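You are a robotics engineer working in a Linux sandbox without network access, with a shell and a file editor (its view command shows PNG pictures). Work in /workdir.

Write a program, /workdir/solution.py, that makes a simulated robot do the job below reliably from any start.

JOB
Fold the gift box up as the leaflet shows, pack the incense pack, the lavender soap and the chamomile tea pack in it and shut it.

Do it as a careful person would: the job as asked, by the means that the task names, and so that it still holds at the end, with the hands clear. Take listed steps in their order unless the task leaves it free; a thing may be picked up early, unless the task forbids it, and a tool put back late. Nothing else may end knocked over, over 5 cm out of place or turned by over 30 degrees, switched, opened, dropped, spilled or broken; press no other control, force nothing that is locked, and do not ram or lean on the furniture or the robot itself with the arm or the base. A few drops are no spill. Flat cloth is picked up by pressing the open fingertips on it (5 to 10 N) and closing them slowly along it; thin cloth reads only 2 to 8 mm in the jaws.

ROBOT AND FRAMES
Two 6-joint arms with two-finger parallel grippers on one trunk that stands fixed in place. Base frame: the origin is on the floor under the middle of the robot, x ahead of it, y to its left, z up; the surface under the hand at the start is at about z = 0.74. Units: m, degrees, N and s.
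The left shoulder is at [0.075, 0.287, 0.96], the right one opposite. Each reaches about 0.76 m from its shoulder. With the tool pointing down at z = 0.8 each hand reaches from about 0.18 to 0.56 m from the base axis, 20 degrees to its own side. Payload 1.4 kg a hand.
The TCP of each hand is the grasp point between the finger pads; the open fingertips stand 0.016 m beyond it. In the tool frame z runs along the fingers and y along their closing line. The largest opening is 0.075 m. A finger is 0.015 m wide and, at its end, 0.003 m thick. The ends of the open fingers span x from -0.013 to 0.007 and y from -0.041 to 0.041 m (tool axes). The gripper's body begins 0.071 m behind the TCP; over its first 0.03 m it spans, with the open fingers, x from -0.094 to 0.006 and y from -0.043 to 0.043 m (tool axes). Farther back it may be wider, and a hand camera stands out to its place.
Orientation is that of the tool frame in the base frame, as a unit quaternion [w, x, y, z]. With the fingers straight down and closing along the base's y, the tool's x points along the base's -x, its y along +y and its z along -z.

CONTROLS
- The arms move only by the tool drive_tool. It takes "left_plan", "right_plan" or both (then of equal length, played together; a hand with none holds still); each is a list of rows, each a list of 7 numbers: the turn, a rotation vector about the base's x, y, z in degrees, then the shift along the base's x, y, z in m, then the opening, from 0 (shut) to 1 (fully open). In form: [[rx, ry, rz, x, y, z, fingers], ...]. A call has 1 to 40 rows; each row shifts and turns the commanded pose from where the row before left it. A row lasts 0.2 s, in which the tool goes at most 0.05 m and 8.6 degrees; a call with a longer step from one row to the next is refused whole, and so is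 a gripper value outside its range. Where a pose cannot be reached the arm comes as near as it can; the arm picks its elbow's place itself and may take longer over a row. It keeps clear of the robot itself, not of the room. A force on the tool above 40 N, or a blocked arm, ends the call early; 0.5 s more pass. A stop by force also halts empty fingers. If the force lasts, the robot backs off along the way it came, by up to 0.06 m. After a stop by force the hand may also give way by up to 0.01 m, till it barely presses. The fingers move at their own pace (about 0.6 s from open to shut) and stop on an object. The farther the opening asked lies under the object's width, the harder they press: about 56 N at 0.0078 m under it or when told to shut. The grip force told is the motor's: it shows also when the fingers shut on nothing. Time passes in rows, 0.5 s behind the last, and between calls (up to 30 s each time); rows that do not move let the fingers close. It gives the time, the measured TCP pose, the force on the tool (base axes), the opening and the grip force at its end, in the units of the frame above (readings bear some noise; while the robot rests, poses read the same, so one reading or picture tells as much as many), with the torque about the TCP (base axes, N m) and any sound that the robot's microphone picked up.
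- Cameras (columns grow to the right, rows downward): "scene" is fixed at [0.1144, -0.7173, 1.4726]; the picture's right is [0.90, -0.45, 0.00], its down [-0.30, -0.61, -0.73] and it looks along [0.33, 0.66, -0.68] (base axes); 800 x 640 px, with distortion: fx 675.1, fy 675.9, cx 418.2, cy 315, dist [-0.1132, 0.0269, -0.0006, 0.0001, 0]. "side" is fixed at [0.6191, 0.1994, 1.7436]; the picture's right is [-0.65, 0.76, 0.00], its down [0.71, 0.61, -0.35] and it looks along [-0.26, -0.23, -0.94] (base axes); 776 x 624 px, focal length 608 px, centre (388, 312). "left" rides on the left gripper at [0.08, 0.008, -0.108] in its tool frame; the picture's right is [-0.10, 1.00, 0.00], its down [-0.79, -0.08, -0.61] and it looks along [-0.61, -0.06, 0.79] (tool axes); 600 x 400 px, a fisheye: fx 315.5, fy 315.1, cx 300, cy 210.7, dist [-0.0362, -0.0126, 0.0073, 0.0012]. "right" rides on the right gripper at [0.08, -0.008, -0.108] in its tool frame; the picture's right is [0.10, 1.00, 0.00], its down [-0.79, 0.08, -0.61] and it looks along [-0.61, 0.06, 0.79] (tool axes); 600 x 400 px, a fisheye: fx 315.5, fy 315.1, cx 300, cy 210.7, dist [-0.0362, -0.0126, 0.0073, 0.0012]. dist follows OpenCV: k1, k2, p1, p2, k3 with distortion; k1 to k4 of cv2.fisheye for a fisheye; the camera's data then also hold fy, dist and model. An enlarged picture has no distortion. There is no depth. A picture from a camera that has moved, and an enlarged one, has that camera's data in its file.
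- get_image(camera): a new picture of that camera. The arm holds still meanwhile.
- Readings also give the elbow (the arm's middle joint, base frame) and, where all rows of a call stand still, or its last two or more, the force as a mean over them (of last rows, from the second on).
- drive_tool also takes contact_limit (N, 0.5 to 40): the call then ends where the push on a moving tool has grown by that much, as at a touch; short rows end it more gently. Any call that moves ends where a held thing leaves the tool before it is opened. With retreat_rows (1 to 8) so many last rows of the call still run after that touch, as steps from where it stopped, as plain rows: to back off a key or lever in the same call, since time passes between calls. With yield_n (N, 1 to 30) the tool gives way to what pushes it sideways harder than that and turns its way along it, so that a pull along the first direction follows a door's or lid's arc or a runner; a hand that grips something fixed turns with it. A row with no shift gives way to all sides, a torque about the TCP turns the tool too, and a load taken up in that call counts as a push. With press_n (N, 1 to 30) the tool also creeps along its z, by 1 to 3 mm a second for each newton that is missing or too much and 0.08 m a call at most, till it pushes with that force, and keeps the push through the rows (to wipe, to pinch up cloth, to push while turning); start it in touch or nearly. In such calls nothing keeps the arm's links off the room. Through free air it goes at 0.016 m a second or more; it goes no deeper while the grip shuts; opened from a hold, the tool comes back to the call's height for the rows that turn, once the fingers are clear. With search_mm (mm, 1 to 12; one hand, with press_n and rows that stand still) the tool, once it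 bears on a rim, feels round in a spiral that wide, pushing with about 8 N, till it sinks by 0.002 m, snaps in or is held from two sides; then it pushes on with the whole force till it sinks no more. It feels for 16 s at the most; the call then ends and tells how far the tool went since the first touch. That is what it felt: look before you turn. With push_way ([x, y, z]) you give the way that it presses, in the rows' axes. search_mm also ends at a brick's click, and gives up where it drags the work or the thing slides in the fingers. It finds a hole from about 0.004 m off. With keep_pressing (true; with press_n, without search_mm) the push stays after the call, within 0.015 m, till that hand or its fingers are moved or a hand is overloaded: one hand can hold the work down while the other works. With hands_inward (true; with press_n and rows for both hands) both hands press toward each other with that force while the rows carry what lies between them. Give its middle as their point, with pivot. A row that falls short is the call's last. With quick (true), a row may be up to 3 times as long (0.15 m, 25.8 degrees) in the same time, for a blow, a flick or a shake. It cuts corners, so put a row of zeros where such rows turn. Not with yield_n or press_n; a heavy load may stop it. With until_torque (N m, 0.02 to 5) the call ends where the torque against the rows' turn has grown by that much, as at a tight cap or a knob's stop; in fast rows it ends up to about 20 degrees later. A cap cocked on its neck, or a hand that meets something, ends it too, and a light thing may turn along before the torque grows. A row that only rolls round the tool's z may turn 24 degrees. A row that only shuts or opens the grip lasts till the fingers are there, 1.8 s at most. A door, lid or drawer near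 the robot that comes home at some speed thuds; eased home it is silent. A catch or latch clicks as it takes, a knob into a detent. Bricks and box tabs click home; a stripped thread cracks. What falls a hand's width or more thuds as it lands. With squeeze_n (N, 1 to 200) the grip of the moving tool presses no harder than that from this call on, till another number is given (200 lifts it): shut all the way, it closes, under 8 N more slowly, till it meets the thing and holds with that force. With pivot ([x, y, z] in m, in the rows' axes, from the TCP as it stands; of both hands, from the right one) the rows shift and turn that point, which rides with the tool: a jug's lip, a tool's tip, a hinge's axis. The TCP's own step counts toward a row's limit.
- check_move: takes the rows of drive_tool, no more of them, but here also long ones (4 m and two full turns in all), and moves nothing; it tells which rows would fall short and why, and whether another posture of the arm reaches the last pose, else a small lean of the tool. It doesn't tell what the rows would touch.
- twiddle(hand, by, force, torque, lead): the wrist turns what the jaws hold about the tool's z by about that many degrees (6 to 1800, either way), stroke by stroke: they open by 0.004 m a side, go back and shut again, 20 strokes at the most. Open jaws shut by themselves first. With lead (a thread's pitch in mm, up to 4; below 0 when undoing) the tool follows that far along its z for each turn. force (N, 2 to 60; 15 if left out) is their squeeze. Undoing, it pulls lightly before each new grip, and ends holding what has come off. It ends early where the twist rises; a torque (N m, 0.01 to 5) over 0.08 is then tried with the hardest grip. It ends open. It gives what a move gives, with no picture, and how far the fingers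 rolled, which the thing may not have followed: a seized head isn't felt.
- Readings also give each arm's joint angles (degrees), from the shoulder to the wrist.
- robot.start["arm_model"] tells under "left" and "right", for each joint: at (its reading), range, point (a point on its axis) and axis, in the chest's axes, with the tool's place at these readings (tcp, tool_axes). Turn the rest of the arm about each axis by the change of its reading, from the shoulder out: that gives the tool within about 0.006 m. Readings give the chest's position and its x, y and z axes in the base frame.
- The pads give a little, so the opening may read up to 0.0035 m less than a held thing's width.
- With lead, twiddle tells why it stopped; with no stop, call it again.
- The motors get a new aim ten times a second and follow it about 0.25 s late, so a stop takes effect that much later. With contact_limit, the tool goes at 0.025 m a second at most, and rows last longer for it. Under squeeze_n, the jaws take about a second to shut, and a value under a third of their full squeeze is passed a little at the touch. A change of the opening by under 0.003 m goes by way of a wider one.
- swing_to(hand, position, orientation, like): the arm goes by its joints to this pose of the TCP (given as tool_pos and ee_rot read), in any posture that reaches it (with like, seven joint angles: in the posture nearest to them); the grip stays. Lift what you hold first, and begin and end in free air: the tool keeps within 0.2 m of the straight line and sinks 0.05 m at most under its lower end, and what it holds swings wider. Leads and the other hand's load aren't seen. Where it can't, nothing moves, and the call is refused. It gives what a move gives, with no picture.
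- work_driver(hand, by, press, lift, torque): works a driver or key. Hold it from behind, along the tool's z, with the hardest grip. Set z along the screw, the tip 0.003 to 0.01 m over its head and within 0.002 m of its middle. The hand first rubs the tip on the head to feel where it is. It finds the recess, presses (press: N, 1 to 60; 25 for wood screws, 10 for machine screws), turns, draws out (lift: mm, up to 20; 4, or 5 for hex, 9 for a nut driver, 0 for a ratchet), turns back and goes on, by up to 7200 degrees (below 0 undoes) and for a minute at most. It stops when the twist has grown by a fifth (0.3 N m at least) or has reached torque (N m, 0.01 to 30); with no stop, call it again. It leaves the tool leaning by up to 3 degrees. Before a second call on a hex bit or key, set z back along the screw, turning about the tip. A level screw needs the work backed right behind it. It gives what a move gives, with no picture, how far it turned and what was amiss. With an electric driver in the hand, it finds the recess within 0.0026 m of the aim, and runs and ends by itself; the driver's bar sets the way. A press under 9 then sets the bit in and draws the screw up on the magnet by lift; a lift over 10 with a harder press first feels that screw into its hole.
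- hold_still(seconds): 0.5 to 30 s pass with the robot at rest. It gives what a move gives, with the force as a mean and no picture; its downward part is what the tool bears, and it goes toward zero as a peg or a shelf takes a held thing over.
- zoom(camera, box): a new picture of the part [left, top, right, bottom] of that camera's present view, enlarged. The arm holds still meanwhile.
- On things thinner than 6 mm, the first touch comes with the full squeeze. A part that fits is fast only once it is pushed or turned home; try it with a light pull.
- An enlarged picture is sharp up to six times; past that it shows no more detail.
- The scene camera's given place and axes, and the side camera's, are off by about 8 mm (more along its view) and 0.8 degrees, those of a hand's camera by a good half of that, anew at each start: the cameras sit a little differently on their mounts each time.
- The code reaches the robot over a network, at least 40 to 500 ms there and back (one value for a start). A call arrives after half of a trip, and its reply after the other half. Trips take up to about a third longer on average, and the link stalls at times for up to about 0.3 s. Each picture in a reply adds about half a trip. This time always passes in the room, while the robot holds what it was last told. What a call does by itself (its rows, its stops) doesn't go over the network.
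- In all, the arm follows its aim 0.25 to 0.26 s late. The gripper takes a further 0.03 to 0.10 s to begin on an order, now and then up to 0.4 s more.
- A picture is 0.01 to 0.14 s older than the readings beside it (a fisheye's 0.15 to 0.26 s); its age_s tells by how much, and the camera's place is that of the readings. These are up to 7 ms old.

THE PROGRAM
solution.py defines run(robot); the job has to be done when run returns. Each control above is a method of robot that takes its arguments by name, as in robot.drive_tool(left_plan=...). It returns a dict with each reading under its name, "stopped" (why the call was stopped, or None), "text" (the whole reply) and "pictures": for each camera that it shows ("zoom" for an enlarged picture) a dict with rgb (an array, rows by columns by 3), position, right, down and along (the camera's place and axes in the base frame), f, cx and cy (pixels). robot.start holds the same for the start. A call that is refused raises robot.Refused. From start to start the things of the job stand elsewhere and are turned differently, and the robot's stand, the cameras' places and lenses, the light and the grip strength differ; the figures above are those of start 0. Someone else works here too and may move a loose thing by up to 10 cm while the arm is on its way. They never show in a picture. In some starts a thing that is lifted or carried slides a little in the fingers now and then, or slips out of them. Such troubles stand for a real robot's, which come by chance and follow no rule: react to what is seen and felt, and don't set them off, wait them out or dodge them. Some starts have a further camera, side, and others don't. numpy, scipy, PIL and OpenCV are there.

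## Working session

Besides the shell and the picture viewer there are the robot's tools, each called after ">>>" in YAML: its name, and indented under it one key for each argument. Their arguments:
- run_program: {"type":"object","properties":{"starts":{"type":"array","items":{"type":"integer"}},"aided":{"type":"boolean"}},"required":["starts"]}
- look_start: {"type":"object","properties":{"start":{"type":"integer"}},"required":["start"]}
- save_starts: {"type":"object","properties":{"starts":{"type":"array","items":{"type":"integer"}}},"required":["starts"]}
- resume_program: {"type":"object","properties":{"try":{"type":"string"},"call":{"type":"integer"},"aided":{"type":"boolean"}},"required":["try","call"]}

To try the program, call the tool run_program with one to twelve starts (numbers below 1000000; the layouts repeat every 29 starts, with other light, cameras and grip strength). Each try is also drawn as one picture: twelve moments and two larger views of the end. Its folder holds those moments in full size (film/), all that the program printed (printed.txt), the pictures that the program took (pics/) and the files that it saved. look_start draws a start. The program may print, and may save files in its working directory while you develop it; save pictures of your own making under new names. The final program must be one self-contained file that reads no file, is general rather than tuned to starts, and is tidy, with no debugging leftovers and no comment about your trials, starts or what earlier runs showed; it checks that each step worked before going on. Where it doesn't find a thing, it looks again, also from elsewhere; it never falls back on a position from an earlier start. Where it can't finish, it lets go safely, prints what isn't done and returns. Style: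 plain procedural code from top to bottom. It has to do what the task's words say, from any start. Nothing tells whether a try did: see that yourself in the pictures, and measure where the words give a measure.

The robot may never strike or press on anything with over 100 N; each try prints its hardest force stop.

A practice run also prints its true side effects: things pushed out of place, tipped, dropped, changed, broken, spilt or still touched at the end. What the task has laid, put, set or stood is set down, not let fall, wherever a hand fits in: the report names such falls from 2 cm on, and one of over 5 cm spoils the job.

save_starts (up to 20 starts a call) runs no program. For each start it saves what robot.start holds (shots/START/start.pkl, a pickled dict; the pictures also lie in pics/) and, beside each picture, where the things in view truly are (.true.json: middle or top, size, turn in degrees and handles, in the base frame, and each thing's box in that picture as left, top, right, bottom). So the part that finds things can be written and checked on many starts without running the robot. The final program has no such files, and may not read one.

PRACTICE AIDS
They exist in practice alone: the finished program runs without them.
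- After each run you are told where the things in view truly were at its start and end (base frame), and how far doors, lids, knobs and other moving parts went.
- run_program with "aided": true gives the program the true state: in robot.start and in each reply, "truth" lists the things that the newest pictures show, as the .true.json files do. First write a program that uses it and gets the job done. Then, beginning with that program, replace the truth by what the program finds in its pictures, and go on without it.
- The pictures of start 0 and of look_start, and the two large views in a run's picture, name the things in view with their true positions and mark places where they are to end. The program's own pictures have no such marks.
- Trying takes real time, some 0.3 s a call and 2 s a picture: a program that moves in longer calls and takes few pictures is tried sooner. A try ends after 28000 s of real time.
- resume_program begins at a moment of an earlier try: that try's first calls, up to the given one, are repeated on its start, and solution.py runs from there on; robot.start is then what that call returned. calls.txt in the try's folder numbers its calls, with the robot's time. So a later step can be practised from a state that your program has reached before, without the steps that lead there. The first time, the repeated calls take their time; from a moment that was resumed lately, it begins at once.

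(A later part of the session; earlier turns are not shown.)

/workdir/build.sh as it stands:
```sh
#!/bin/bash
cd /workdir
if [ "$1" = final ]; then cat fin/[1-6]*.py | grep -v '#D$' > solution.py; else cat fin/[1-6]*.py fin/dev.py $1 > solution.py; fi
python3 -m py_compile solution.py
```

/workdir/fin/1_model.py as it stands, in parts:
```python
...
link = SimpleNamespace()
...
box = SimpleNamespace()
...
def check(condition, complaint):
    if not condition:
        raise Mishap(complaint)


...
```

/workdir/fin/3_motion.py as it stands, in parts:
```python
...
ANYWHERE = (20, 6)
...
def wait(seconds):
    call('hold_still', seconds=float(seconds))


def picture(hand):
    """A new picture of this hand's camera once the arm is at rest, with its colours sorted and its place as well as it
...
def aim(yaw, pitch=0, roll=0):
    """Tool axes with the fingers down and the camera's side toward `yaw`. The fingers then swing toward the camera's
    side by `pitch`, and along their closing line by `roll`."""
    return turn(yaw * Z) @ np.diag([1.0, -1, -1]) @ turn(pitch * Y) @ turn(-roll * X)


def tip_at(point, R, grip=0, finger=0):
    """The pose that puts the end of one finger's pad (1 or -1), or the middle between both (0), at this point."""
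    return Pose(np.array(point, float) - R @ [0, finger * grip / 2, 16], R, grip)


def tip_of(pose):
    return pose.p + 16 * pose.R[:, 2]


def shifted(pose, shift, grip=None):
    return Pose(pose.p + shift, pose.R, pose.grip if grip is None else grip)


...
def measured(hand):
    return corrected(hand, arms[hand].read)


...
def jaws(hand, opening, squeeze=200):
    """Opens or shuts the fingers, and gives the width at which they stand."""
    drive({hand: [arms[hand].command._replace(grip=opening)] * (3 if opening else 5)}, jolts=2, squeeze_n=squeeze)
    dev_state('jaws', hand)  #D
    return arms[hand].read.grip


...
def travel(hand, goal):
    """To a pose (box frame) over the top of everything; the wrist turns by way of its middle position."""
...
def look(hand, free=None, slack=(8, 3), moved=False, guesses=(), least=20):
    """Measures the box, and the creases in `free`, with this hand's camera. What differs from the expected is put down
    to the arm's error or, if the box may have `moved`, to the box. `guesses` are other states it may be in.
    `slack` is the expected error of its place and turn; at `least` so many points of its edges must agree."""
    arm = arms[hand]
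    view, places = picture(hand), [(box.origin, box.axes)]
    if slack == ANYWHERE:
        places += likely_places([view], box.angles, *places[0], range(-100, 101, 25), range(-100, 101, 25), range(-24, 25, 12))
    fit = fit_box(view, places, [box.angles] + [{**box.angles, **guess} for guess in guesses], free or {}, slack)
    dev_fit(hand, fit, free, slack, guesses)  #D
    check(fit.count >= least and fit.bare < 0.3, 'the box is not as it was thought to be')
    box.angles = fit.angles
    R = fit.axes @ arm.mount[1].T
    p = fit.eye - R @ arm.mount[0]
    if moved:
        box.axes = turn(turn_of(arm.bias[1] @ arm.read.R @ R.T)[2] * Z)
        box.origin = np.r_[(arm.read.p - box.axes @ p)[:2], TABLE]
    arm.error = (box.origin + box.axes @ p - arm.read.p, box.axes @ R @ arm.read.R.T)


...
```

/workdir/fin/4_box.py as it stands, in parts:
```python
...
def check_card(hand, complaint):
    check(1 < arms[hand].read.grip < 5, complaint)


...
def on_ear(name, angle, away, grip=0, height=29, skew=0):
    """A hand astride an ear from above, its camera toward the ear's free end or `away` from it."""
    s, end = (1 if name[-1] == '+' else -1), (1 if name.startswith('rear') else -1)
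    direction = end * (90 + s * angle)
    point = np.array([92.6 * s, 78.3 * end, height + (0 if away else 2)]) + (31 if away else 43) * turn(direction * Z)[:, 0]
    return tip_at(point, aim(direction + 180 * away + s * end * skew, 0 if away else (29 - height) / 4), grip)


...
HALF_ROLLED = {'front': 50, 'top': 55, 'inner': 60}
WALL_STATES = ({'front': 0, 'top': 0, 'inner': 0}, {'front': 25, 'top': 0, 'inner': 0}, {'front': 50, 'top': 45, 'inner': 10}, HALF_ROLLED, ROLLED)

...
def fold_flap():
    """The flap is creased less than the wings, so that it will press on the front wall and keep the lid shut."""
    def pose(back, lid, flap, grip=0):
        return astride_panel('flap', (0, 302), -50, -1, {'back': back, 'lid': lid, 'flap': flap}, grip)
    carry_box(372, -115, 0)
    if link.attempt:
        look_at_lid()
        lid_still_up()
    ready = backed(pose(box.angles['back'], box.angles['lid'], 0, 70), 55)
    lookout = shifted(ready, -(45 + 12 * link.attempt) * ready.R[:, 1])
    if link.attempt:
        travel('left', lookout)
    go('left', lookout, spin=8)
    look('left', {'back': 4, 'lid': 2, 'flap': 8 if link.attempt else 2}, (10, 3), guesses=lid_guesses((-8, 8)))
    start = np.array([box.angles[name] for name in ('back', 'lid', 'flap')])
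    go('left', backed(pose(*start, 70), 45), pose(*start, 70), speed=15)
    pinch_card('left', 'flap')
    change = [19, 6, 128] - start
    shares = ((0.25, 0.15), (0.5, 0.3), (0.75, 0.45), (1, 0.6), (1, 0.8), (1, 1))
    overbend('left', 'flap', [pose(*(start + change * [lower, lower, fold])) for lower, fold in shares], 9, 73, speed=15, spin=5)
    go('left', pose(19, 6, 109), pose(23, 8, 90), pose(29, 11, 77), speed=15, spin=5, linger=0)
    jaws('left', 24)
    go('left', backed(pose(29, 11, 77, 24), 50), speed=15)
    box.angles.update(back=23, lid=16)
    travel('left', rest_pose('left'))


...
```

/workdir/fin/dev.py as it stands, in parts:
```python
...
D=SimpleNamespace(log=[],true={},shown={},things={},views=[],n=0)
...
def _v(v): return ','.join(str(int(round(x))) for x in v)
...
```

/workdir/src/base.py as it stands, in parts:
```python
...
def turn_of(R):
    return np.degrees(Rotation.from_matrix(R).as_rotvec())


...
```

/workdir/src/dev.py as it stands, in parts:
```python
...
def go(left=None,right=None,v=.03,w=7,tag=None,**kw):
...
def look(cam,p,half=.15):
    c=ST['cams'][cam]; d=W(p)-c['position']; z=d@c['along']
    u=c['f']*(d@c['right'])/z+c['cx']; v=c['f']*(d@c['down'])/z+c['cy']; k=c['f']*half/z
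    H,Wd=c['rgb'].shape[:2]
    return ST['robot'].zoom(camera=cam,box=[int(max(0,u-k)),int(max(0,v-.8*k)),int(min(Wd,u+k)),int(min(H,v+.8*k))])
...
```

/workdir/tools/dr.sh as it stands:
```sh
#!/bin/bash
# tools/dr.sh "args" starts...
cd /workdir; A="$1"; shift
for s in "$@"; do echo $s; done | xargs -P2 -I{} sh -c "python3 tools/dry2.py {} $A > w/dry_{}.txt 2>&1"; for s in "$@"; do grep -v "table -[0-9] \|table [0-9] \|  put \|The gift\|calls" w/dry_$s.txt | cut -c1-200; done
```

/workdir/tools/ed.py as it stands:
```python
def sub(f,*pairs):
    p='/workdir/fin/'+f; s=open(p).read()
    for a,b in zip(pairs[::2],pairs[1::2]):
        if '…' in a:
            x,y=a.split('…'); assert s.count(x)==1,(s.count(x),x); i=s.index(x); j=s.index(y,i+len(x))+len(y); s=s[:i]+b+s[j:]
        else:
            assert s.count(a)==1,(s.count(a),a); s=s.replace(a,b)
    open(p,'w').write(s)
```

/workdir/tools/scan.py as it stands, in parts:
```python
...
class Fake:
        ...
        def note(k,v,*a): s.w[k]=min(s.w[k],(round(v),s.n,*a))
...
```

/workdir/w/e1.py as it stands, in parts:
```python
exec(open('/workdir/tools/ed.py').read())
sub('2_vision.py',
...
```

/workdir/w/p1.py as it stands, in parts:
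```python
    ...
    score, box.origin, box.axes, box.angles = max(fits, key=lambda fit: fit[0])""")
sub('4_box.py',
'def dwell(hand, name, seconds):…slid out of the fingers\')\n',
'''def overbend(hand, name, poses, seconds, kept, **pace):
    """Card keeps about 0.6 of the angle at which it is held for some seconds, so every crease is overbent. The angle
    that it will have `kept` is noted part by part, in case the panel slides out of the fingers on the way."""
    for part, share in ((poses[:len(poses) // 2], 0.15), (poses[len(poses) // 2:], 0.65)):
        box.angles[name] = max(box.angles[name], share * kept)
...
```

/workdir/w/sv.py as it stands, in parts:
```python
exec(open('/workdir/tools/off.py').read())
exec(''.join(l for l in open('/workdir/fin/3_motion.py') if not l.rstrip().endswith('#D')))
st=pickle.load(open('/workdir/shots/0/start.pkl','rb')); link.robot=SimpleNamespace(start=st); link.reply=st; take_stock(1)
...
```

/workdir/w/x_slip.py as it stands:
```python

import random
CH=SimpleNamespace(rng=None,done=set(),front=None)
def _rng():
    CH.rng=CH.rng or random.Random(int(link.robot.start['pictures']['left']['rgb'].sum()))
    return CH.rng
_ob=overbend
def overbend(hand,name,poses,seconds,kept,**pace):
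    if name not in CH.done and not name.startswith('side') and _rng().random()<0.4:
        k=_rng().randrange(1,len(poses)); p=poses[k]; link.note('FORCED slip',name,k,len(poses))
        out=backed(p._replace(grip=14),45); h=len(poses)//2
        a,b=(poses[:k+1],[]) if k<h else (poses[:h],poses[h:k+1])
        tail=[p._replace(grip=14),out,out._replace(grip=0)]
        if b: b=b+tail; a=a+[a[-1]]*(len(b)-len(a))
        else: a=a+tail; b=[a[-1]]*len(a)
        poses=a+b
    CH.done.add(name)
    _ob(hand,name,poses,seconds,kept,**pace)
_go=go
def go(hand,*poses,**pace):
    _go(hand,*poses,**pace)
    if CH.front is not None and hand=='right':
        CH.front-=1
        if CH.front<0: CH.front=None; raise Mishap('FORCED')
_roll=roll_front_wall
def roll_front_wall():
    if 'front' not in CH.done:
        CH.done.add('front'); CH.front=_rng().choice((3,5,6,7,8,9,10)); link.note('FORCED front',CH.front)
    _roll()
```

```bash
cd /workdir && for s in 62 66; do echo "--- $s"; sed -n '/== fold and lock the front wall 0/,/== raise/p' runs/073_start$s/log.txt | grep -v '  s[012]\|bear' | cut -c1-150; done
```

```text
--- 62
710 == fold and lock the front wall 0
716 look#56 r n245 b0.01 d -1,1,4 t 0,-4,1 front-1(-1) top0(1) est 390,-104,12 true 392,-106,13
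724 look#57 r n51 b0.01 d 1,1,-2 t 0,0,-1 side+86(90) side-84(86) est 395,-107,11 true 392,-106,13
729 jaws r w2.2 tip 92,-39,25 e 0,3,1 F -2,-1,0 | 
744 jaws r w40.2 tip 93,-39,26 e 1,3,2 F 0,0,0 | front22
752 look#58 r n228 b0.01 d 3,-5,2 t 0,0,2 front22(22) top0(1) est 394,-111,13 true 393,-107,12
752 FORCED front 5
762 look#59 r n204 b0.01 d -7,17,0 t 0,0,0 est 395,-108,11 true 403,-121,12
776 !! FORCED
776 == fold and lock the front wall 1
805 find_box [837, 834] est 390,-117,12 true 399,-117,12
814 look#64 r n153 b0.02 d -8,2,1 t 0,-1,0 est 390,-117,12 true 399,-117,12
826 look#65 r n228 b0.03 d -1,3,3 t 0,-2,0 front49(48) top43(25) est 399,-117,11 true 399,-117,12
834 look#66 r n197 b0.01 d -1,4,1 t 0,-1,-1 est 401,-120,11 true 399,-117,12
842 look#67 l n105 b0.00 d 10,3,0 t 0,0,1 est 401,-124,12 true 399,-117,12
842 drag [-16.1  22.3] -1 [('l', '15,300,0', 138, '1,-1,-10'), ('r', '-15,-45,0', -162, '1,0,-10')]
856 look#68 r n189 b0.01 d -1,-2,0 t 0,0,0 est 381,-105,11 true 380,-96,11
863 look#69 r n216 b0.02 d 1,-4,3 t 0,-1,1 front48(47) top53(25) est 382,-103,11 true 380,-96,11
875 look#70 r n182 b0.03 d -9,19,1 t 0,0,0 est 383,-100,10 true 391,-112,11
888 low r w30.3 tip 8,-92,11 e 7,-15,17 F -1,-5,10 | top53 inner10
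901 jaws r w7.6 tip 8,-73,24 e 8,5,21 F 0,0,12 | front78 top23 inner-2
903 jaws r w13.3 tip 8,-77,22 e 8,1,19 F -1,-1,9 | front68 top32 inner2
906 jaws r w2.2 tip 10,-72,27 e 9,6,12 F 0,0,6 | front88 top8 inner-4
908 jaws r w2.7 tip 10,-72,27 e 9,6,12 F 1,0,7 | 
911 stroke r w2.7 tip 9,-72,25 e 9,6,39 F -3,-1,21 | 
913 jaws r w3.0 tip 10,-72,25 e 9,6,39 F -3,-1,22 | 
915 jaws r w14.2 tip 10,-82,21 e 9,-3,35 F -2,-2,19 | front66 top29 inner2
922 look#71 r n7 b0.04 d -8,-8,0 t 0,1,0 est 383,-100,10 true 451,-60,-26
922 !! the box is not as it was thought to be
922 == fold and lock the front wall 2
952 find_box [846, 852] est 432,-90,-27 true 447,-71,-27
963 look#76 r n151 b0.01 d -4,-27,1 t 1,0,1 est 432,-90,-27 true 447,-71,-27
974 look#77 r n201 b0.02 d -2,2,1 t 1,-1,1 front44(44) top18(22) est 449,-69,-27 true 447,-71,-27
983 look#78 r n98 b0.03 d 6,1,-2 t 0,1,0 est 451,-74,-28 true 447,-71,-27
990 look#79 l n186 b0.00 d 0,4,1 t -1,0,0 est 444,-72,-28 true 447,-71,-27
990 drag [-18.8 -27.4] 18 [('l', '93,303,0', 130, '5,0,-8')]
1007 look#80 r n135 b0.02 d -8,-2,1 t 0,-1,-1 est 415,-87,-10 true 420,-84,-8
1012 look#81 l n170 b0.00 d 4,4,0 t 0,0,0 est 421,-86,-9 true 420,-84,-8
1012 drag [-33.2 -22.5] 18 [('l', '93,303,0', -180, '3,0,-9')]
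1029 look#82 r n196 b0.02 d -16,9,0 t 0,0,-2 est 385,-103,9 true 398,-106,12
1034 look#83 l n94 b0.00 d 1,2,-1 t 1,0,0 est 397,-107,11 true 398,-106,12
1034 drag [-15.7   5.6] 0 [('l', '93,303,0', -180, '3,0,-9')]
1048 look#84 r n189 b0.02 d -18,10,0 t 0,0,-3 est 381,-105,11 true 395,-109,15
1053 look#85 l n86 b0.00 d -1,0,0 t 0,0,0 est 395,-110,14 true 395,-109,15
1053 drag [-12.   8.] -3 [('l', '15,300,0', 136, '1,-1,-10'), ('r', '-15,-45,0', -164, '1,0,-10')]
1067 look#86 r n182 b0.02 d -1,-3,0 t 0,0,0 est 381,-105,11 true 383,-102,11
1075 look#87 r n226 b0.02 d -1,1,3 t 0,-1,1 front43(44) top19(22) est 382,-102,11 true 383,-102,11
1086 look#88 r n207 b0.02 d -9,18,1 t 0,0,0 est 385,-104,10 true 395,-118,11
1104 low r w30.1 tip 7,-68,3 e 7,8,9 F 1,1,6 | front90 top97 side-91 ear-91 inner57 ear+90
1113 jaws r w8.5 tip 6,-74,5 e 6,4,2 F 0,0,1 | top72 ear-90 inner108
1115 jaws r w12.8 tip 6,-74,5 e 6,4,2 F 0,0,1 | top78 inner101
1118 jaws r w8.3 tip -1,-75,12 e 0,3,-3 F 0,0,0 | 
1120 jaws r w9.1 tip -1,-75,12 e 0,3,-3 F 0,1,0 | 
1120 >> heard: click, click
1123 stroke r w9.1 tip 0,-75,10 e 0,3,24 F -4,0,14 | top80
1126 jaws r w13.1 tip 2,-72,9 e 2,3,1 F -1,-1,1 | inner99
1130 == raise the back wall 0
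--- 66
548 == fold and lock the front wall 0
553 look#48 r n163 b0.01 d -3,3,3 t 3,1,0 front-0(-1) top0(0) est 376,-106,11 true 380,-89,14
559 look#49 r n61 b0.02 d 7,-5,-1 t -1,-4,-1 side+86(90) side-86(89) est 385,-90,12 true 380,-89,14
564 jaws r w2.0 tip 91,-41,27 e -1,1,3 F -1,-2,1 | 
579 jaws r w40.1 tip 90,-41,27 e -2,1,3 F -1,-1,0 | front25
585 look#50 r n147 b0.00 d -2,4,1 t 0,3,1 front26(25) top0(1) est 377,-88,13 true 378,-89,13
585 FORCED front 5
594 look#51 r n108 b0.01 d -4,12,0 t 1,0,1 est 382,-91,12 true 387,-102,13
607 !! FORCED
607 == fold and lock the front wall 1
633 find_box [791, 770] est 377,-93,12 true 384,-99,13
643 look#56 r n141 b0.01 d -8,13,1 t 1,-1,-1 est 377,-93,12 true 384,-99,13
652 look#57 r n151 b0.03 d -1,1,2 t 1,0,0 front51(48) top43(27) est 386,-103,13 true 384,-99,13
660 look#58 r n139 b0.00 d 0,2,1 t 0,-1,-1 est 389,-104,13 true 384,-99,13
666 look#59 r n144 b0.01 d 0,-1,2 t 1,1,1 front53(48) top53(27) est 388,-106,13 true 384,-99,13
677 look#60 r n131 b0.03 d -3,11,2 t 2,2,1 est 390,-106,13 true 395,-113,13
688 low r w28.8 tip 6,-96,15 e 6,-19,21 F 0,-4,11 | top47 inner6
692 STOP stopped in row 3 (right hand): the held thing left the tool; the commanded 
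702 jaws r w7.7 tip 10,-71,27 e 9,6,24 F -2,0,15 | front76 top19 inner-2
703 jaws r w13.8 tip 10,-74,24 e 10,4,21 F -3,0,12 | front65 top28 inner1
711 jaws r w5.0 tip 12,-68,29 e 11,9,13 F 0,2,8 | ear-89 front83 top14 inner-4
712 jaws r w5.0 tip 12,-69,29 e 11,9,13 F -1,1,8 | 
715 stroke r w5.5 tip 12,-69,27 e 11,9,42 F -5,1,26 | top16
717 jaws r w7.4 tip 12,-72,26 e 12,6,41 F -4,0,24 | front77 top20
718 jaws r w15.2 tip 12,-75,22 e 12,3,37 F -3,-1,22 | front62 top31 inner1
725 look#61 r n5 b0.05 d -7,-14,2 t -1,1,2 est 390,-106,13 true 464,-71,-27
725 !! the box is not as it was thought to be
725 == fold and lock the front wall 2
751 find_box [831, 832] est 446,-96,-29 true 458,-80,-28
761 look#66 r n150 b0.00 d -2,-21,1 t 2,0,0 est 446,-96,-29 true 458,-80,-28
772 look#67 r n206 b0.04 d -1,7,2 t 2,0,1 front49(44) top44(25) est 458,-79,-29 true 458,-80,-28
780 look#68 r n128 b0.07 d 1,0,0 t 0,1,0 est 456,-87,-29 true 458,-80,-28
787 look#69 l n193 b0.00 d -1,1,0 t -1,0,1 est 455,-86,-29 true 458,-80,-28
787 drag [-25.  -23.6] 18 [('l', '93,303,0', 90, '5,0,-8')]
802 look#70 r n98 b0.06 d -10,1,0 t 0,-1,0 est 422,-95,-11 true 430,-90,-10
809 look#71 l n132 b0.00 d 5,2,1 t 0,0,0 est 431,-97,-11 true 430,-90,-10
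809 drag [-39.4 -14.3] 18 [('l', '93,303,0', -180, '3,0,-9')]
823 look#72 r n113 b0.02 d -28,29,-2 t -1,-2,-3 est 389,-104,7 true 407,-105,11
828 look#73 l n139 b0.00 d 6,-12,-1 t 1,0,0 est 415,-125,11 true 407,-105,11
828 drag [-30.   26.4] 0 [('l', '93,303,0', -180, '3,0,-9')]
841 look#74 r n126 b0.02 d -34,36,-2 t 0,-1,-5 est 381,-105,11 true 402,-104,16
846 look#75 l n102 b0.00 d 3,-5,-1 t 0,0,0 est 413,-130,16 true 402,-104,16
846 drag [-24.4  32.5] -5 [('l', '15,300,0', 134, '1,-1,-10'), ('r', '-15,-45,0', -166, '1,0,-10')]
859 look#76 r n107 b0.00 d -16,-4,1 t 1,1,-2 est 381,-105,11 true 384,-84,13
865 look#77 r n136 b0.05 d 0,-2,2 t 1,1,0 front51(44) top44(24) est 391,-97,13 true 384,-84,13
874 look#78 r n137 b0.05 d -4,13,2 t 1,1,1 est 391,-95,13 true 394,-98,13
888 STOP stopped in row 5 (right hand): the held thing left the tool; the commanded 
891 STOP stopped in row 2 (right hand): the held thing left the tool; the commanded 
893 low r w30.3 tip 7,-71,1 e 7,5,7 F 0,0,2 | front88 top96 inner56
893 STOP stopped in row 2 (right hand): the held thing left the tool; the commanded 
901 jaws r w8.6 tip 2,-79,5 e 2,0,1 F -1,0,1 | front90 top68 inner112
903 jaws r w13.8 tip 1,-79,5 e 1,-1,2 F 0,-1,0 | top71 inner104
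906 jaws r w8.8 tip -3,-80,12 e -3,-1,-3 F 0,0,-2 | inner110
908 jaws r w8.8 tip -3,-80,12 e -3,-1,-3 F 0,0,-2 | 
910 stroke r w8.8 tip 0,-80,3 e 0,-1,18 F -3,-1,11 | 
912 jaws r w8.8 tip 0,-80,3 e 0,-1,18 F -2,-1,10 | 
913 jaws r w12.4 tip 1,-80,2 e 1,-1,17 F -1,-1,11 | inner109
920 look#79 r n76 b0.01 d 10,-27,1 t -2,-1,0 est 391,-95,13 true 392,-108,12
920 !! the front wall sprang out
920 == fold and lock the front wall 3
945 find_box [675, 673] est 384,-90,11 true 392,-108,12
954 look#84 r n142 b0.02 d -7,-8,1 t 1,-1,-1 est 384,-90,11 true 392,-108,12
963 look#85 r n175 b0.01 d 0,30,3 t 1,0,1 front90(90) top82(70) est 388,-80,11 true 392,-108,12
971 jaws r w8.4 tip 0,-81,16 e 0,-3,1 F 0,1,1 | inner111
973 jaws r w8.9 tip 0,-81,16 e 0,-2,1 F -1,-1,0 | 
973 >> heard: click, click
976 stroke r w9.5 tip 3,-80,8 e 3,-2,22 F -5,0,13 | top81 inner99
978 jaws r w13.1 tip 4,-83,7 e 1,-3,2 F 0,0,1 | 
981 == raise the back wall 0
```

```bash
cd /workdir && grep -rh 'left the tool' runs/*/printed.txt runs/*/log.txt 2>/dev/null | awk '{ if (length($0)>110) print }' | cut -c1-420 | sort | uniq | head -8; echo; grep -h -B2 -A3 'STOP' runs/073_start67/log.txt | cut -c1-150; echo; for d in runs/069_start* runs/071_start* runs/073_start*; do echo -n "$(basename $d):$(grep -c 'STOP.*left the tool' $d/log.txt) "; done
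```

```text
STOPPED stopped in row 4 (right hand): the held thing left the tool; the commanded pose is now the measured one []
STOPPED stopped in row 5 (right hand): the held thing left the tool; the commanded pose is now the measured one []

398 jaws r w32.4 tip 117,-141,-1 e 4,0,9 F 1,0,3 | 
406 look#38 l n76 b0.00 d 16,5,-2 t 1,0,-1 side--0(2) side+59(48) est 342,-91,15 true 335,-93,16
412 STOP stopped in row 1 (right hand): the held thing left the tool; the commanded 
416 jaws l w2.2 tip 100,44,18 e -3,3,1 F -1,1,1 | side-2 ear+-2 side+67
418 jaws r w41.1 tip 111,-145,14 e 0,-1,0 F 0,0,-1 | ear+0
423 look#39 l n56 b0.00 d 4,1,-1 t -1,0,1 side+69(67) est 348,-89,15 true 337,-93,16
--
511 jaws r w32.1 tip -114,-141,-1 e 1,0,1 F 0,0,3 | 
520 look#45 l n122 b0.02 d 2,-2,0 t 1,-1,2 side+87(88) side-48(51) est 389,-94,-4 true 390,-91,-5
525 STOP stopped in row 3 (right hand): the held thing left the tool; the commanded 
528 jaws l w1.8 tip -104,38,27 e 9,-6,9 F -1,2,3 | ear--4 side-72 back2
530 jaws r w40.9 tip -116,-147,36 e -9,-1,14 F 0,-1,1 | ear--2 front-3
536 look#46 l n55 b0.05 d -8,-2,-1 t 1,0,-1 side-77(72) est 373,-93,-4 true 387,-96,-5

069_start29:0 069_start30:0 069_start32:3 069_start33:1 069_start34:1 069_start36:2 069_start37:4 069_start38:2 069_start39:2 069_start40:2 069_start41:1 069_start42:3 071_start121:3 071_start29:2 071_start30:2 071_start31:3 071_start35:3 071_start43:3 071_start45:2 071_start46:1 071_start48:4 071_start66:2 071_start71:6 071_start74:2 073_start61:2 073_start62:2 073_start63:2 073_start65:2 073_start66:6 073_start67:2 073_start68:1 073_start69:2 073_start70:1 073_start75:3 
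```

```bash
cd /workdir && for d in runs/068_start* runs/069_start* runs/071_start* runs/072_start* runs/073_start*; do sed -n '/== fold the near side up 0/,/== fold and lock/p' $d/log.txt | awk -v n=$(basename $d) '/STOP/{s=s" STOP"$6$7} /jaws r w4[01]/{s=s" e41="$8} /jaws r w[12]\./{s=s" "$8} /bear .* r /{b=$3" z"$7" e"$9" F"$11} END{print n, s, "| hold", b}'; done | cut -c1-170
```

```text
068_start14  e41=-4,-4,1 -3,-2,-1 0,-1,-1 -1,0,0 | hold 
068_start15  STOP2(right e41=-5,-3,5 -1,0,4 2,3,1 0,4,3 | hold 
068_start16  STOP3(right e41=-2,-2,2 1,2,1 4,2,-1 3,2,0 | hold 
068_start17  STOP3(right e41=-7,-3,10 1,0,2 2,2,0 -2,1,0 | hold 
068_start18  STOP3(right e41=-5,-3,4 -1,1,3 1,3,1 -1,3,2 | hold 
068_start19  e41=-10,-2,12 0,1,3 1,1,1 0,1,0 | hold 
068_start2  e41=-2,0,17 3,-4,2 3,-2,0 3,-2,1 | hold 
068_start6  STOP3(right e41=-1,-5,4 2,0,3 5,1,3 0,0,2 | hold 
069_start29  | hold 
069_start30  | hold 
069_start32  STOP3(right e41=-5,-2,4 2,2,3 4,2,0 0,2,2 | hold 
069_start33  STOP4(right e41=-1,-1,1 1,0,4 1,2,1 1,1,2 | hold 
069_start34  e41=-8,-1,3 -3,0,-1 1,2,-3 -2,2,-2 | hold 
069_start36  STOP3(right e41=-3,-2,1 1,2,2 4,1,-1 2,0,-1 | hold 
069_start37  STOP2(right e41=-5,-2,5 -1,2,4 2,5,3 0,4,3 | hold 
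069_start38  STOP2(right e41=-5,-2,7 2,2,1 4,3,0 1,3,2 | hold 
069_start39  e41=-4,0,15 1,2,6 5,4,5 2,2,4 | hold 
069_start40  STOP3(right e41=0,1,0 1,0,3 4,1,1 1,2,2 | hold 
069_start41  e41=-3,-3,4 0,-3,3 1,1,3 -1,0,2 | hold 
069_start42  STOP4(left e41=-1,-1,2 2,1,2 2,2,0 1,3,3 | hold 
071_start121  STOP4(right e41=-4,-3,4 1,1,3 3,1,1 1,1,2 | hold 
071_start29  STOP3(right e41=-5,-2,5 2,-1,2 3,0,1 3,-1,1 | hold 
071_start30  STOP3(right e41=-1,-1,0 3,1,3 3,3,-1 1,4,0 | hold 
071_start31  STOP2(right e41=-6,-2,7 -1,2,3 2,3,4 1,2,3 | hold 
071_start35  STOP1(right e41=-2,0,1 -1,1,2 3,3,2 0,4,1 | hold 
071_start43  STOP3(right e41=-6,-2,4 -1,1,2 2,3,1 0,1,2 | hold 
071_start45  STOP3(right e41=-1,-2,1 3,0,0 4,0,-1 2,0,-3 | hold 
071_start46  STOP4(left STOP1(left | hold 
071_start48  STOP4(right e41=-7,-3,8 -2,1,5 0,1,2 -1,1,1 | hold 
071_start66  STOP2(right e41=-1,0,0 0,1,2 4,2,0 2,0,-2 | hold 
071_start71  STOP2(left e41=-3,-2,3 2,0,4 3,2,1 1,1,1 | hold 
071_start74  STOP3(right e41=-1,0,1 -1,0,3 1,1,3 -1,1,2 | hold 
072_start46  STOP3(right e41=-1,-1,1 2,2,2 3,2,-1 1,2,-1 | hold -2 z1,-151,6 e1,-1,10 F-2,0,6
072_start58  STOP2(right e41=-6,-1,7 1,0,2 3,0,1 1,2,-1 | hold 0 z1,-149,1 e1,1,8 F-2,1,6
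072_start59  STOP3(right e41=-1,-2,1 1,0,1 4,2,1 1,0,-1 | hold 2 z2,-149,-6 e2,1,6 F-2,0,4
072_start61  STOP3(right e41=-1,0,0 -1,-1,1 2,2,3 0,1,2 | hold 1 z0,-151,2 e0,0,7 F-1,0,2
072_start62  STOP2(right e41=-3,-2,3 -1,0,3 3,2,-1 0,1,0 | hold 2 z2,-148,-4 e2,2,6 F-1,-1,3
072_start65  STOP2(right e41=-5,-3,5 0,-1,3 1,1,1 | hold 
072_start67  STOP2(right e41=-3,-2,6 3,0,3 5,0,0 2,0,0 | hold 0 z4,-150,-1 e4,0,8 F-2,1,4
072_start68  STOP2(right e41=-4,-3,3 2,0,0 3,2,-2 2,3,-2 | hold -0 z2,-148,4 e3,2,9 F-3,1,7
072_start69  STOP3(right e41=4,1,-5 6,-3,-3 5,-1,-4 4,0,-6 | hold 1 z6,-148,0 e6,2,8 F-6,1,8
072_start70  e41=-3,-1,1 -1,-1,0 3,0,-1 3,0,-1 1,1,-1 | hold 0 z1,-149,1 e1,1,8 F-1,0,6
073_start61  STOP4(right e41=-2,-1,1 -1,2,3 1,3,1 4,1,1 2,2,2 | hold 1 z3,-148,3 e3,2,7 F0,0,3
073_start62  STOP3(right e41=-3,-1,4 0,0,3 3,2,2 1,3,2 1,3,2 | hold 0 z1,-149,-1 e1,1,8 F-2,0,5
073_start63  e41=-4,-3,3 -1,-1,0 0,1,-1 3,2,0 0,1,-1 | hold 0 z0,-149,-1 e0,1,8 F-2,0,7
073_start65  STOP3(right e41=-1,-1,0 3,1,0 3,2,-2 5,-1,-1 3,2,-1 6,0,3 | hold 0 z5,-149,2 e5,1,8 F-3,-1,7
073_start66  STOP2(right e41=-3,-2,4 -2,1,2 2,4,2 0,2,2 | hold 0 z-1,-149,0 e-1,1,8 F0,0,4
073_start67  STOP3(right e41=-9,-1,14 -2,4,11 1,6,8 0,7,9 -3,4,9 | hold -3 z-3,-147,6 e-3,3,11 F1,0,2
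073_start68  STOP2(right e41=-5,-3,3 -2,0,2 | hold 
073_start69  STOP2(right e41=-1,-1,1 -1,0,0 3,2,2 1,2,2 1,0,2 | hold 1 z4,-152,3 e4,-2,8 F-2,0,3
073_start70  e41=9,-3,10 1,-1,4 1,0,5 3,0,3 2,-2,3 5,-3,5 | hold 1 z5,-153,3 e5,-3,7 F0,0,1
073_start75  STOP3(right e41=-4,0,6 -2,1,0 1,4,2 2,4,1 1,2,3 | hold 1 z2,-148,3 e2,2,7 F-1,0,4
```

```bash
cd /workdir && cat > w/p2.py <<'EOF'
exec(open('/workdir/tools/ed.py').read())
sub('3_motion.py',
"""    view, places = picture(hand), [(box.origin, box.axes)]
""","""    view, places = picture(hand), [(box.origin, box.axes)]
    D.lag = box.axes.T @ (arm.read.p - arm.command.p)  #D
    if arm.command.grip > 0 or arm.read.grip < 1:
        # At a stop the robot resets its command, not quite to the pose that it reports. A free hand shows where it lies.
        arm.command = shifted(arm.command, 0.4 * (arm.read.p - arm.command.p))
""")
sub('dev.py', """ t {_v(turn_of(R@m.R.T))}\"""", """ t {_v(turn_of(R@m.R.T))} lag {_v(getattr(D,'lag',[0]))}\"""")
sub('4_box.py',
'def overbend(hand…    wait(seconds)\n',
'''def overbend(hand, name, poses, seconds, kept, **pace):
    """Card keeps about 0.6 of the angle at which it is held for some seconds, so every crease is overbent. The angle
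    that it will have `kept` is noted pose by pose, in case the panel slides out of the fingers on the way."""
    for pose, angle in zip(poses[1:], np.linspace(box.angles[name], 0.85 * kept, len(poses))[1:]):
        go(hand, pose, linger=0, **pace)
        check_card(hand, f'the panel {name} slid out of the fingers')
        box.angles[name] = angle
    wait(seconds)
    box.angles[name] = kept
''',
"""        return on_ear(name, angle, away, grip, height, skew)
    go(hand, entry, pose(box.angles[name], 40, 75), pose(box.angles[name], 40, 60), spin=8)""",
"""        return on_ear(name, angle, away, 56 if link.attempt else 40, height, skew)
    go(hand, entry, pose(box.angles[name], 75), pose(box.angles[name], 60), spin=8)""",
"    def pose(angle, grip, height):\n        return on_ear", "    def pose(angle, height):\n        return on_ear",
"pose(start, 40, 58), pose(start, 40, 29), speed=15)", "pose(start, 58), pose(start, 29), speed=15)",
"""    if box.angles['inner'] > 35:…    else:
""","""    if box.angles['front'] > 38:
        # The wall is bent over from before and may lean under the leading finger, so the other finger comes along low.
        way = [tip_at([0, y, z], aim(180, -10, 45), 75, 1) for y, z in ((-190, 110), (-150, 76), (-107, 76), (-75, 82), (-52, 78), (-34, 70))]
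        go('right', *way[:2], speed=20)
        go('right', *way[2:], speed=8)
    else:
""",
"""        start = min(box.angles['front'], 35)
""","""        start = box.angles['front']
""",
"check(7 < jaws('right', 0) < 12, 'the inner wall did not come down')",
"check(7 < jaws('right', 0) < 12 and tip_of(measured('right'))[2] < 17, 'the inner wall did not come down')",
"""    if link.attempt:
        look_at_front()
    if box""","""    if link.attempt:
        look_over_wall(WALL_STATES)
    if box""",
"""def look_over_wall():
    travel('right', tip_at([-50, -80, 130], aim(180, -15), 40))
    look('right', slack=ANYWHERE, moved=True)


""","",
"""def look_at_front():""","""def look_over_wall(guesses=()):
    travel('right', tip_at([-50, -80, 130], aim(180, -15), 40))
    look('right', slack=ANYWHERE, moved=True, guesses=guesses)


def look_at_front():""",
"{'front': 50, 'top': 45, 'inner': 10}", "{'front': 48, 'top': 25, 'inner': 8}",
"shares = ((0.25, 0.15),", "shares = ((0, 0), (0.25, 0.15),")
EOF
python3 w/p2.py && sed -n '/^def fold_side/,/^# -----.*step 3/p' fin/4_box.py | tail -26 && sed -n '/^def fold_ear(/,/^def fold_ears/p' fin/4_box.py
```

```text
        jaws('right', 41)
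        off = commanded('right')
        go('right', shifted(off, [0, -15, 18]), shifted(off, [0, -35, 25]), tip_at([100 * s, -190, 70], aim(90, 0, 30 * s), 50),
           tip_at([-60, -230, 110], aim(120), 60))
    check_card('left', 'the fingers missed the side')
    box.origin = box.origin + box.axes @ (astride(angle, 20).p - on_side(s, lean, 20).p)
    box.angles[name] = lean
    look('left', {name: 3}, (6, 3), moved=True)
    radius = np.clip(norm((tip_of(measured('left')) - [91.6 * s, 0, CARD / 2])[::2]), 14, 32)
    go('left', on_side(s, 90, radius, height=3), linger=0)
    place_box(*folding)
    press = -sink('left', 90 * s * X, 3)
    go('left', on_side(s, 90, radius, height=3), speed=12, spin=3)
    box.angles.update({named('ear', s): -13, named('rear', s): -13})
    overbend('left', name, [on_side(s, angle, radius, height=press) for angle in np.linspace(90, 150, 7)], 10, 85, spin=5)
    go('left', *(on_side(s, angle, radius, height=press / 2) for angle in (134, 119, 103, 88)), on_side(s, 88, radius, height=3),
       spin=6, linger=0)
    place_box(*end)
    go('left', on_side(s, 88, radius, height=3), on_side(s, 88, radius, height=-1), speed=12, spin=3)
    jaws('left', 40)
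    go('left', on_side(s, 90, 75, 40), speed=12, spin=3)
    look('left', {other: 2, name: 5}, (12, 4), moved=True)
    check(box.angles[name] > 74, 'the side sprang back')


# ---------------------------------------------------------------- leaflet, step 3: the four ears
def fold_ear(hand, name, away, skew, entry):
    def pose(angle, height):
        return on_ear(name, angle, away, 56 if link.attempt else 40, height, skew)
    go(hand, entry, pose(box.angles[name], 75), pose(box.angles[name], 60), spin=8)
    look(hand, {'side+': 2, 'side-': 2, name: 5})
    start = box.angles[name]
    go(hand, pose(start, 58), pose(start, 29), speed=15)
    pinch_card(hand, name)
    overbend(hand, name, [on_ear(name, angle, away) for angle in np.linspace(start + skew, 149, 9)], 8, 88)
    go(hand, *(on_ear(name, angle, away) for angle in (128, 106, 85)), linger=0)
    jaws(hand, 24)
    go(hand, on_ear(name, 85, away, 24, 70))


def fold_ears():
```

```bash
cd /workdir && python3 - <<'EOF'
exec(open('/workdir/tools/ed.py').read())
sub('4_box.py', "zip(poses[1:], np.linspace(box.angles[name], 0.85 * kept, len(poses))[1:])", "zip(poses, np.linspace(box.angles[name], 0.85 * kept, len(poses)))",
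"shares = ((0, 0), (0.25, 0.15),", "shares = ((0.25, 0.15),")
EOF
cat > w/x_half.py <<'EOF'

_roll=roll_front_wall
def roll_front_wall():
    box.angles.update(HALF_ROLLED); _roll()
EOF
./build.sh w/x_half.py && cat tools/dry2.py | head -70 && UNTIL="raise the back wall" python3 tools/dry2.py 3 | cut -c1-200
```

```text
# dry run of fin/ : python3 tools/dry2.py START [skip]   (skip = leave out the folding steps)
import sys,pickle,json,glob,inspect
sys.path.insert(0,'/workdir/tools')
import col
from col import np,Rot,aik,placed,dist,PLATE,SG
s=int(sys.argv[1]); d=pickle.load(open(f'/workdir/shots/{s}/start.pkl','rb')); SKIP='skip' in sys.argv; ATT='retry' in sys.argv
T={}
for f in glob.glob(f'/workdir/shots/{s}/pics/*.true.json')+glob.glob(f'/workdir/shots/{s+29}/pics/*.true.json'):
    for t in json.load(open(f))['things']: T.setdefault(t['name'],t)
ns={}; exec(''.join(l for f in sorted(glob.glob('/workdir/fin/[1-6]*.py')) for l in open(f) if not l.rstrip().endswith('#D')),ns)
link,box,arms,items,NS=ns['link'],ns['box'],ns['arms'],ns['items'],ns['SimpleNamespace']
def where(): return '/'.join(f'{f.function}:{f.lineno-OFF.get(f.function,0)}' if i<0 else f.function for i,f in enumerate(inspect.stack()[::-1]) if f.filename=='<string>' and f.function not in('run','carry_out','drive','call','move','go','<module>'))
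OFF={}; import os; OFS=eval(os.environ.get('OFS','None')); WORST={}
def stack(): return {f.function:f.frame.f_locals for f in inspect.stack(0)}
TRUE={n:[np.array(T[n]['centre'])*1000,T[n]['yaw']] for n in ns['ITEMS'] if n in T}
import os
for n,v in eval(os.environ.get('MOVE','{}')).items(): TRUE[[k for k in TRUE if k.startswith(n)][0]]=[np.array([*v[:2],750.]),v[2]]
def boxparts():
    out=[]
    for n,(R,t) in ns['panel_frames'](box.angles).items():
        if n and n!='floor':
            P=np.array([(*p,z) for p in ns['PANELS'][n][3] for z in(-1.4,1.4)])
            out.append((col.Part(((P@R.T+t)@box.axes.T+box.origin)*[1,link.mirror,1]/1000,n),np.zeros(3),np.eye(3)))
    return out
class Fake:
    class Refused(Exception): pass
    start=d; n=0; rows=0
    def __init__(s):
        s.P={h:[np.array(d[h+'_tool_pos']),Rot.from_quat(np.array(d[h+'_ee_rot'])[[1,2,3,0]]).as_matrix(),1.] for h in SG}; s.w={h:75 for h in SG}
    def reply(s):
        r=dict(d); r['text']='time_s'; r['stopped']=None
        for h,(p,R,g) in s.P.items():
            r[h+'_tool_pos']=list(p); r[h+'_ee_rot']=list(Rot.from_matrix(R).as_quat()[[3,0,1,2]]); r[h+'_grip_width']=s.w[h]/1000
        return r
    def drive_tool(s,**kw):
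        s.n+=1; n=len(kw.get('left_plan',kw.get('right_plan'))); wa=(1,);wp=(1,);wj=(999,);wt=(1,); wb=(1,); s.rows+=n+3; S=stack()
        for i in range(n):
            A={}
            for h in SG:
                P=s.P[h]
                if h+'_plan' in kw:
                    r=kw[h+'_plan'][i]; assert np.linalg.norm(r[:3])<=8.6 and np.linalg.norm(r[3:6])<=.05 and 0<=r[6]<=1,r
                    P[0]=P[0]+r[3:6]; P[1]=Rot.from_rotvec(np.radians(r[:3])).as_matrix()@P[1]
                    if r[6]>0: s.w[h]=r[6]*75
                    elif P[2]>0: s.w[h]=0 if 'jaws' not in S else 32 if 'pinch_ear' in S else ns['ITEMS'][S['pick_up']['name']][1] if 'pick_up' in S else 8.7 if S.keys()&{'roll_front_wall','stroke_inner_wall','seat_tabs','grip_wall','shut_lid'} else 2
                    P[2]=r[6]
                p=P[0].copy(); low=min((p+P[1]@[x,y*s.w[h]/75,.016])[2] for x in(.0065,-.0055) for y in(.0375,-.0375)); p[2]+=max(0,.74-low)
                q,m=aik(h,p,P[1]); wj=min(wj,(round(m),h,i,q.round().astype(int).tolist())); A[h]=placed(h,q,s.w[h]/1000,2)
                wp=min(wp,dist(A[h],PLATE)+(h,i))
                wt=min(wt,min(((a.V@R.T+p)[:,2].min()-.74,a.name,h,i) for a,p,R in A[h] if a.name[0]!='f' or a.name[-1] in'23'))
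            wa=min(wa,dist(A['left'],A['right'])+(i,))
            if S.keys()&{'pack','travel','let_go','survey'} and hasattr(box,'angles') and len(box.angles)>3:
                if i==0: BP=boxparts()
                for h in SG:
                    if h+'_plan' in kw:
                        L=list(A[h])
                        if 'pack' in S and s.P[h][2]==0 and S.keys()&{'carry_in','put_aside'}:
                            g=S['pack']['grasp']; it=items[S['pack']['name']]; M=ns['reflection']()
                            Q=(ns['cuboid'](ns['ITEMS'][S['pack']['name']],it.centre,it.yaw)-g.p)@g.R*[1,link.mirror,1]/1000
                            L.append((col.Part(Q,'item'),s.P[h][0],s.P[h][1]))
                        wb=min(wb,dist(L,BP)+(h,i))
        msg=''
        if wj[0]<3: msg+=f' joints {wj}'
        if wa[0]<.015: msg+=f' arms {wa[0]*1000:.0f} {wa[1:]}'
        if wp[0]<.015: msg+=f' plate {wp[0]*1000:.0f} {wp[1:]}'
        if wt[0]<.005: msg+=f' table {wt[0]*1000:.0f} {wt[1:]}'
        if wb[0]<(.004 if 'put_down' in S else .015): msg+=f' box {wb[0]*1000:.0f} {wb[1:]}'
        if OFS:
            k=S['carry_out']['title'] if 'carry_out' in S else ''; w=WORST.setdefault(k,[(999,),(999,),(999,)]); wh=where().replace('/ask','')
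            w[:]=min(w[0],(wj[0],wj[1][0],wh[-22:])),min(w[1],(round(wp[0]*1000),wh[-22:])),min(w[2],(round(wa[0]*1000),))
start 3
  put incense right [ 490. -430.  750.] 163
  put lavende left [610. 370. 750.] -173
  put chamomi left [460. 370. 750.] -170
  91 /2 fold_side/overbend/ask  table -2 ('hand1', 'left', 1)
  123 /2 fold_side/overbend/ask  table 1 ('hand1', 'left', 1)
```

```bash
cd /workdir && tail -32 tools/dry2.py | cut -c1-220 | head -40
```

```text
_pd=ns['put_down']
def put_down(hand,pose):
    S=stack(); name=(S.get('put_aside') or S['carry_in'])['name']; _pd(hand,pose); p=ns['to_base'](pose); c=ns['tip_of'](p); c[2]=750
    TRUE[name]=[c*[1,link.mirror,1],ns['heading'](np.cross(p.R[:,1],[0,0,-1]))*link.mirror]; OFS or print('  put',name[:7],hand,c.round(),round(TRUE[name][1]))
_sh=ns['shove']
def shove(name):
    _sh(name); h=min(SG,key=lambda h:np.linalg.norm(items[name].centre-ns['shoulder'](h))); a,b=ns['shoving_way'](name,h); w=ns['unit'](b.p-a.p)*60; print('  shove',name[:7],a.p.round(),a.R[:,2].round(2),w.round()); TRUE
ns['shove']=shove
_wi=ns['way_in']
def way_in(hand,name,grasp):
    import time; t=time.time(); w=_wi(hand,name,grasp); OFS or print('  way',name[:4],hand,grasp.p[:2].round(),'tilt',round(np.degrees(np.arccos(-grasp.R[2,2]))),w and (len(w),' '.join(str(round(ns['tip_of'](p)[2])) for 
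ns['way_in']=way_in
ns.update(check=check,find_box=find_box,look=look,picture=lambda h:NS(colours={k:np.ones((2,2),np.float32) for k in ns['COLOURS']},hidden=np.zeros((2,2))),pixels=lambda v,P:np.zeros((len(P),2)),
  spot_item=lambda v,n,give=0:mir(n),calibrate_mount=lambda v,m,w:m,put_down=put_down)
_co=ns['carry_out']
def carry_out(title,step,*a):
    if SKIP and step.__name__ not in('find_blank','park','pack','fold_side','set_box_down') or SKIP and a==(-1,): return True
    if SKIP and step.__name__=='fold_side': ns['drag_box'](341,-91,15,0,'left'); ns['let_go'](); box.angles={**{k+s:88 for k in('side','ear','rear','wing') for s in'+-'},**ns['ROLLED'],'back':23,'lid':16,'flap':73}; ns['
    if SKIP and step.__name__=='set_box_down': return True
    link.attempt=0
    if os.environ.get('UNTIL','#') in title: sys.exit()
    try:
        if ATT and step.__name__!='find_blank': link.attempt=1; ns['start_afresh'](step)
        step(*a)
    except ns['Mishap'] as e: print('  FAILED',title,e)
    return True
ns['carry_out']=carry_out
if OFS:
    _pb=ns['place_box']; ns['place_box']=lambda x,y,yaw:_pb(x+OFS[0],y+OFS[1],yaw+OFS[2]); ns['drag_box']=lambda x,y,yaw,near,judge=0:ns['place_box'](x,y,yaw)
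    ns['park']=lambda n:0; ns['at_packing_place']=lambda n:True
    import atexit; atexit.register(lambda:[print(f'{k[:22]:23}',*v) for k,v in WORST.items() if k[:4]!='find' and (v[0][0]<6 or v[1][0]<18 or v[2][0]<15 or os.environ.get('ONLY','#') in k) and os.environ.get('ONLY','') i
f=Fake(); print('start',s); ns['run'](f); print('  calls',f.n,'rows',f.rows)
```

```bash
cd /workdir && sed -i "s|^f=Fake(); print|exec(os.environ.get('PRE',''),ns)\nf=Fake(); print|" tools/dry2.py && PRE="$(cat w/x_half.py)" UNTIL="raise the back wall" python3 tools/dry2.py 3 | cut -c1-200; tools/dr.sh retry 3 2>&1 | grep -v 'box 7\|way'
```

```text
start 3
  put incense right [ 490. -430.  750.] 163
  put lavende left [610. 370. 750.] -173
  put chamomi left [460. 370. 750.] -170
  91 /2 fold_side/overbend/ask  table -2 ('hand1', 'left', 1)
  123 /2 fold_side/overbend/ask  table 1 ('hand1', 'left', 1)
start 3
  465 /2 pack/carry_in/ask  box 14 ('item', 'rear-', 'right', 0)
```

```bash
cd /workdir && python3 - <<'EOF'
s=open('w/x_slip.py').read()
a=s.index("        k=_rng()"); b=s.index("    CH.done.add(name)")
s=s[:a]+"""        k=_rng().randrange(1,len(poses)); link.note('FORCED slip',name,k,len(poses))
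        poses=poses[:k]+[poses[k]._replace(grip=16)]*(len(poses)-k)
"""+s[b:]
s=s.replace("not name.startswith('side') and _rng().random()<0.4","_rng().random()<0.3").replace("(3,5,6,7,8,9,10)","(3,4,5,6,7,8,9,10)")
open('w/x_slip.py','w').write(s)
EOF
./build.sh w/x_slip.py
```

```text
(no output)
```

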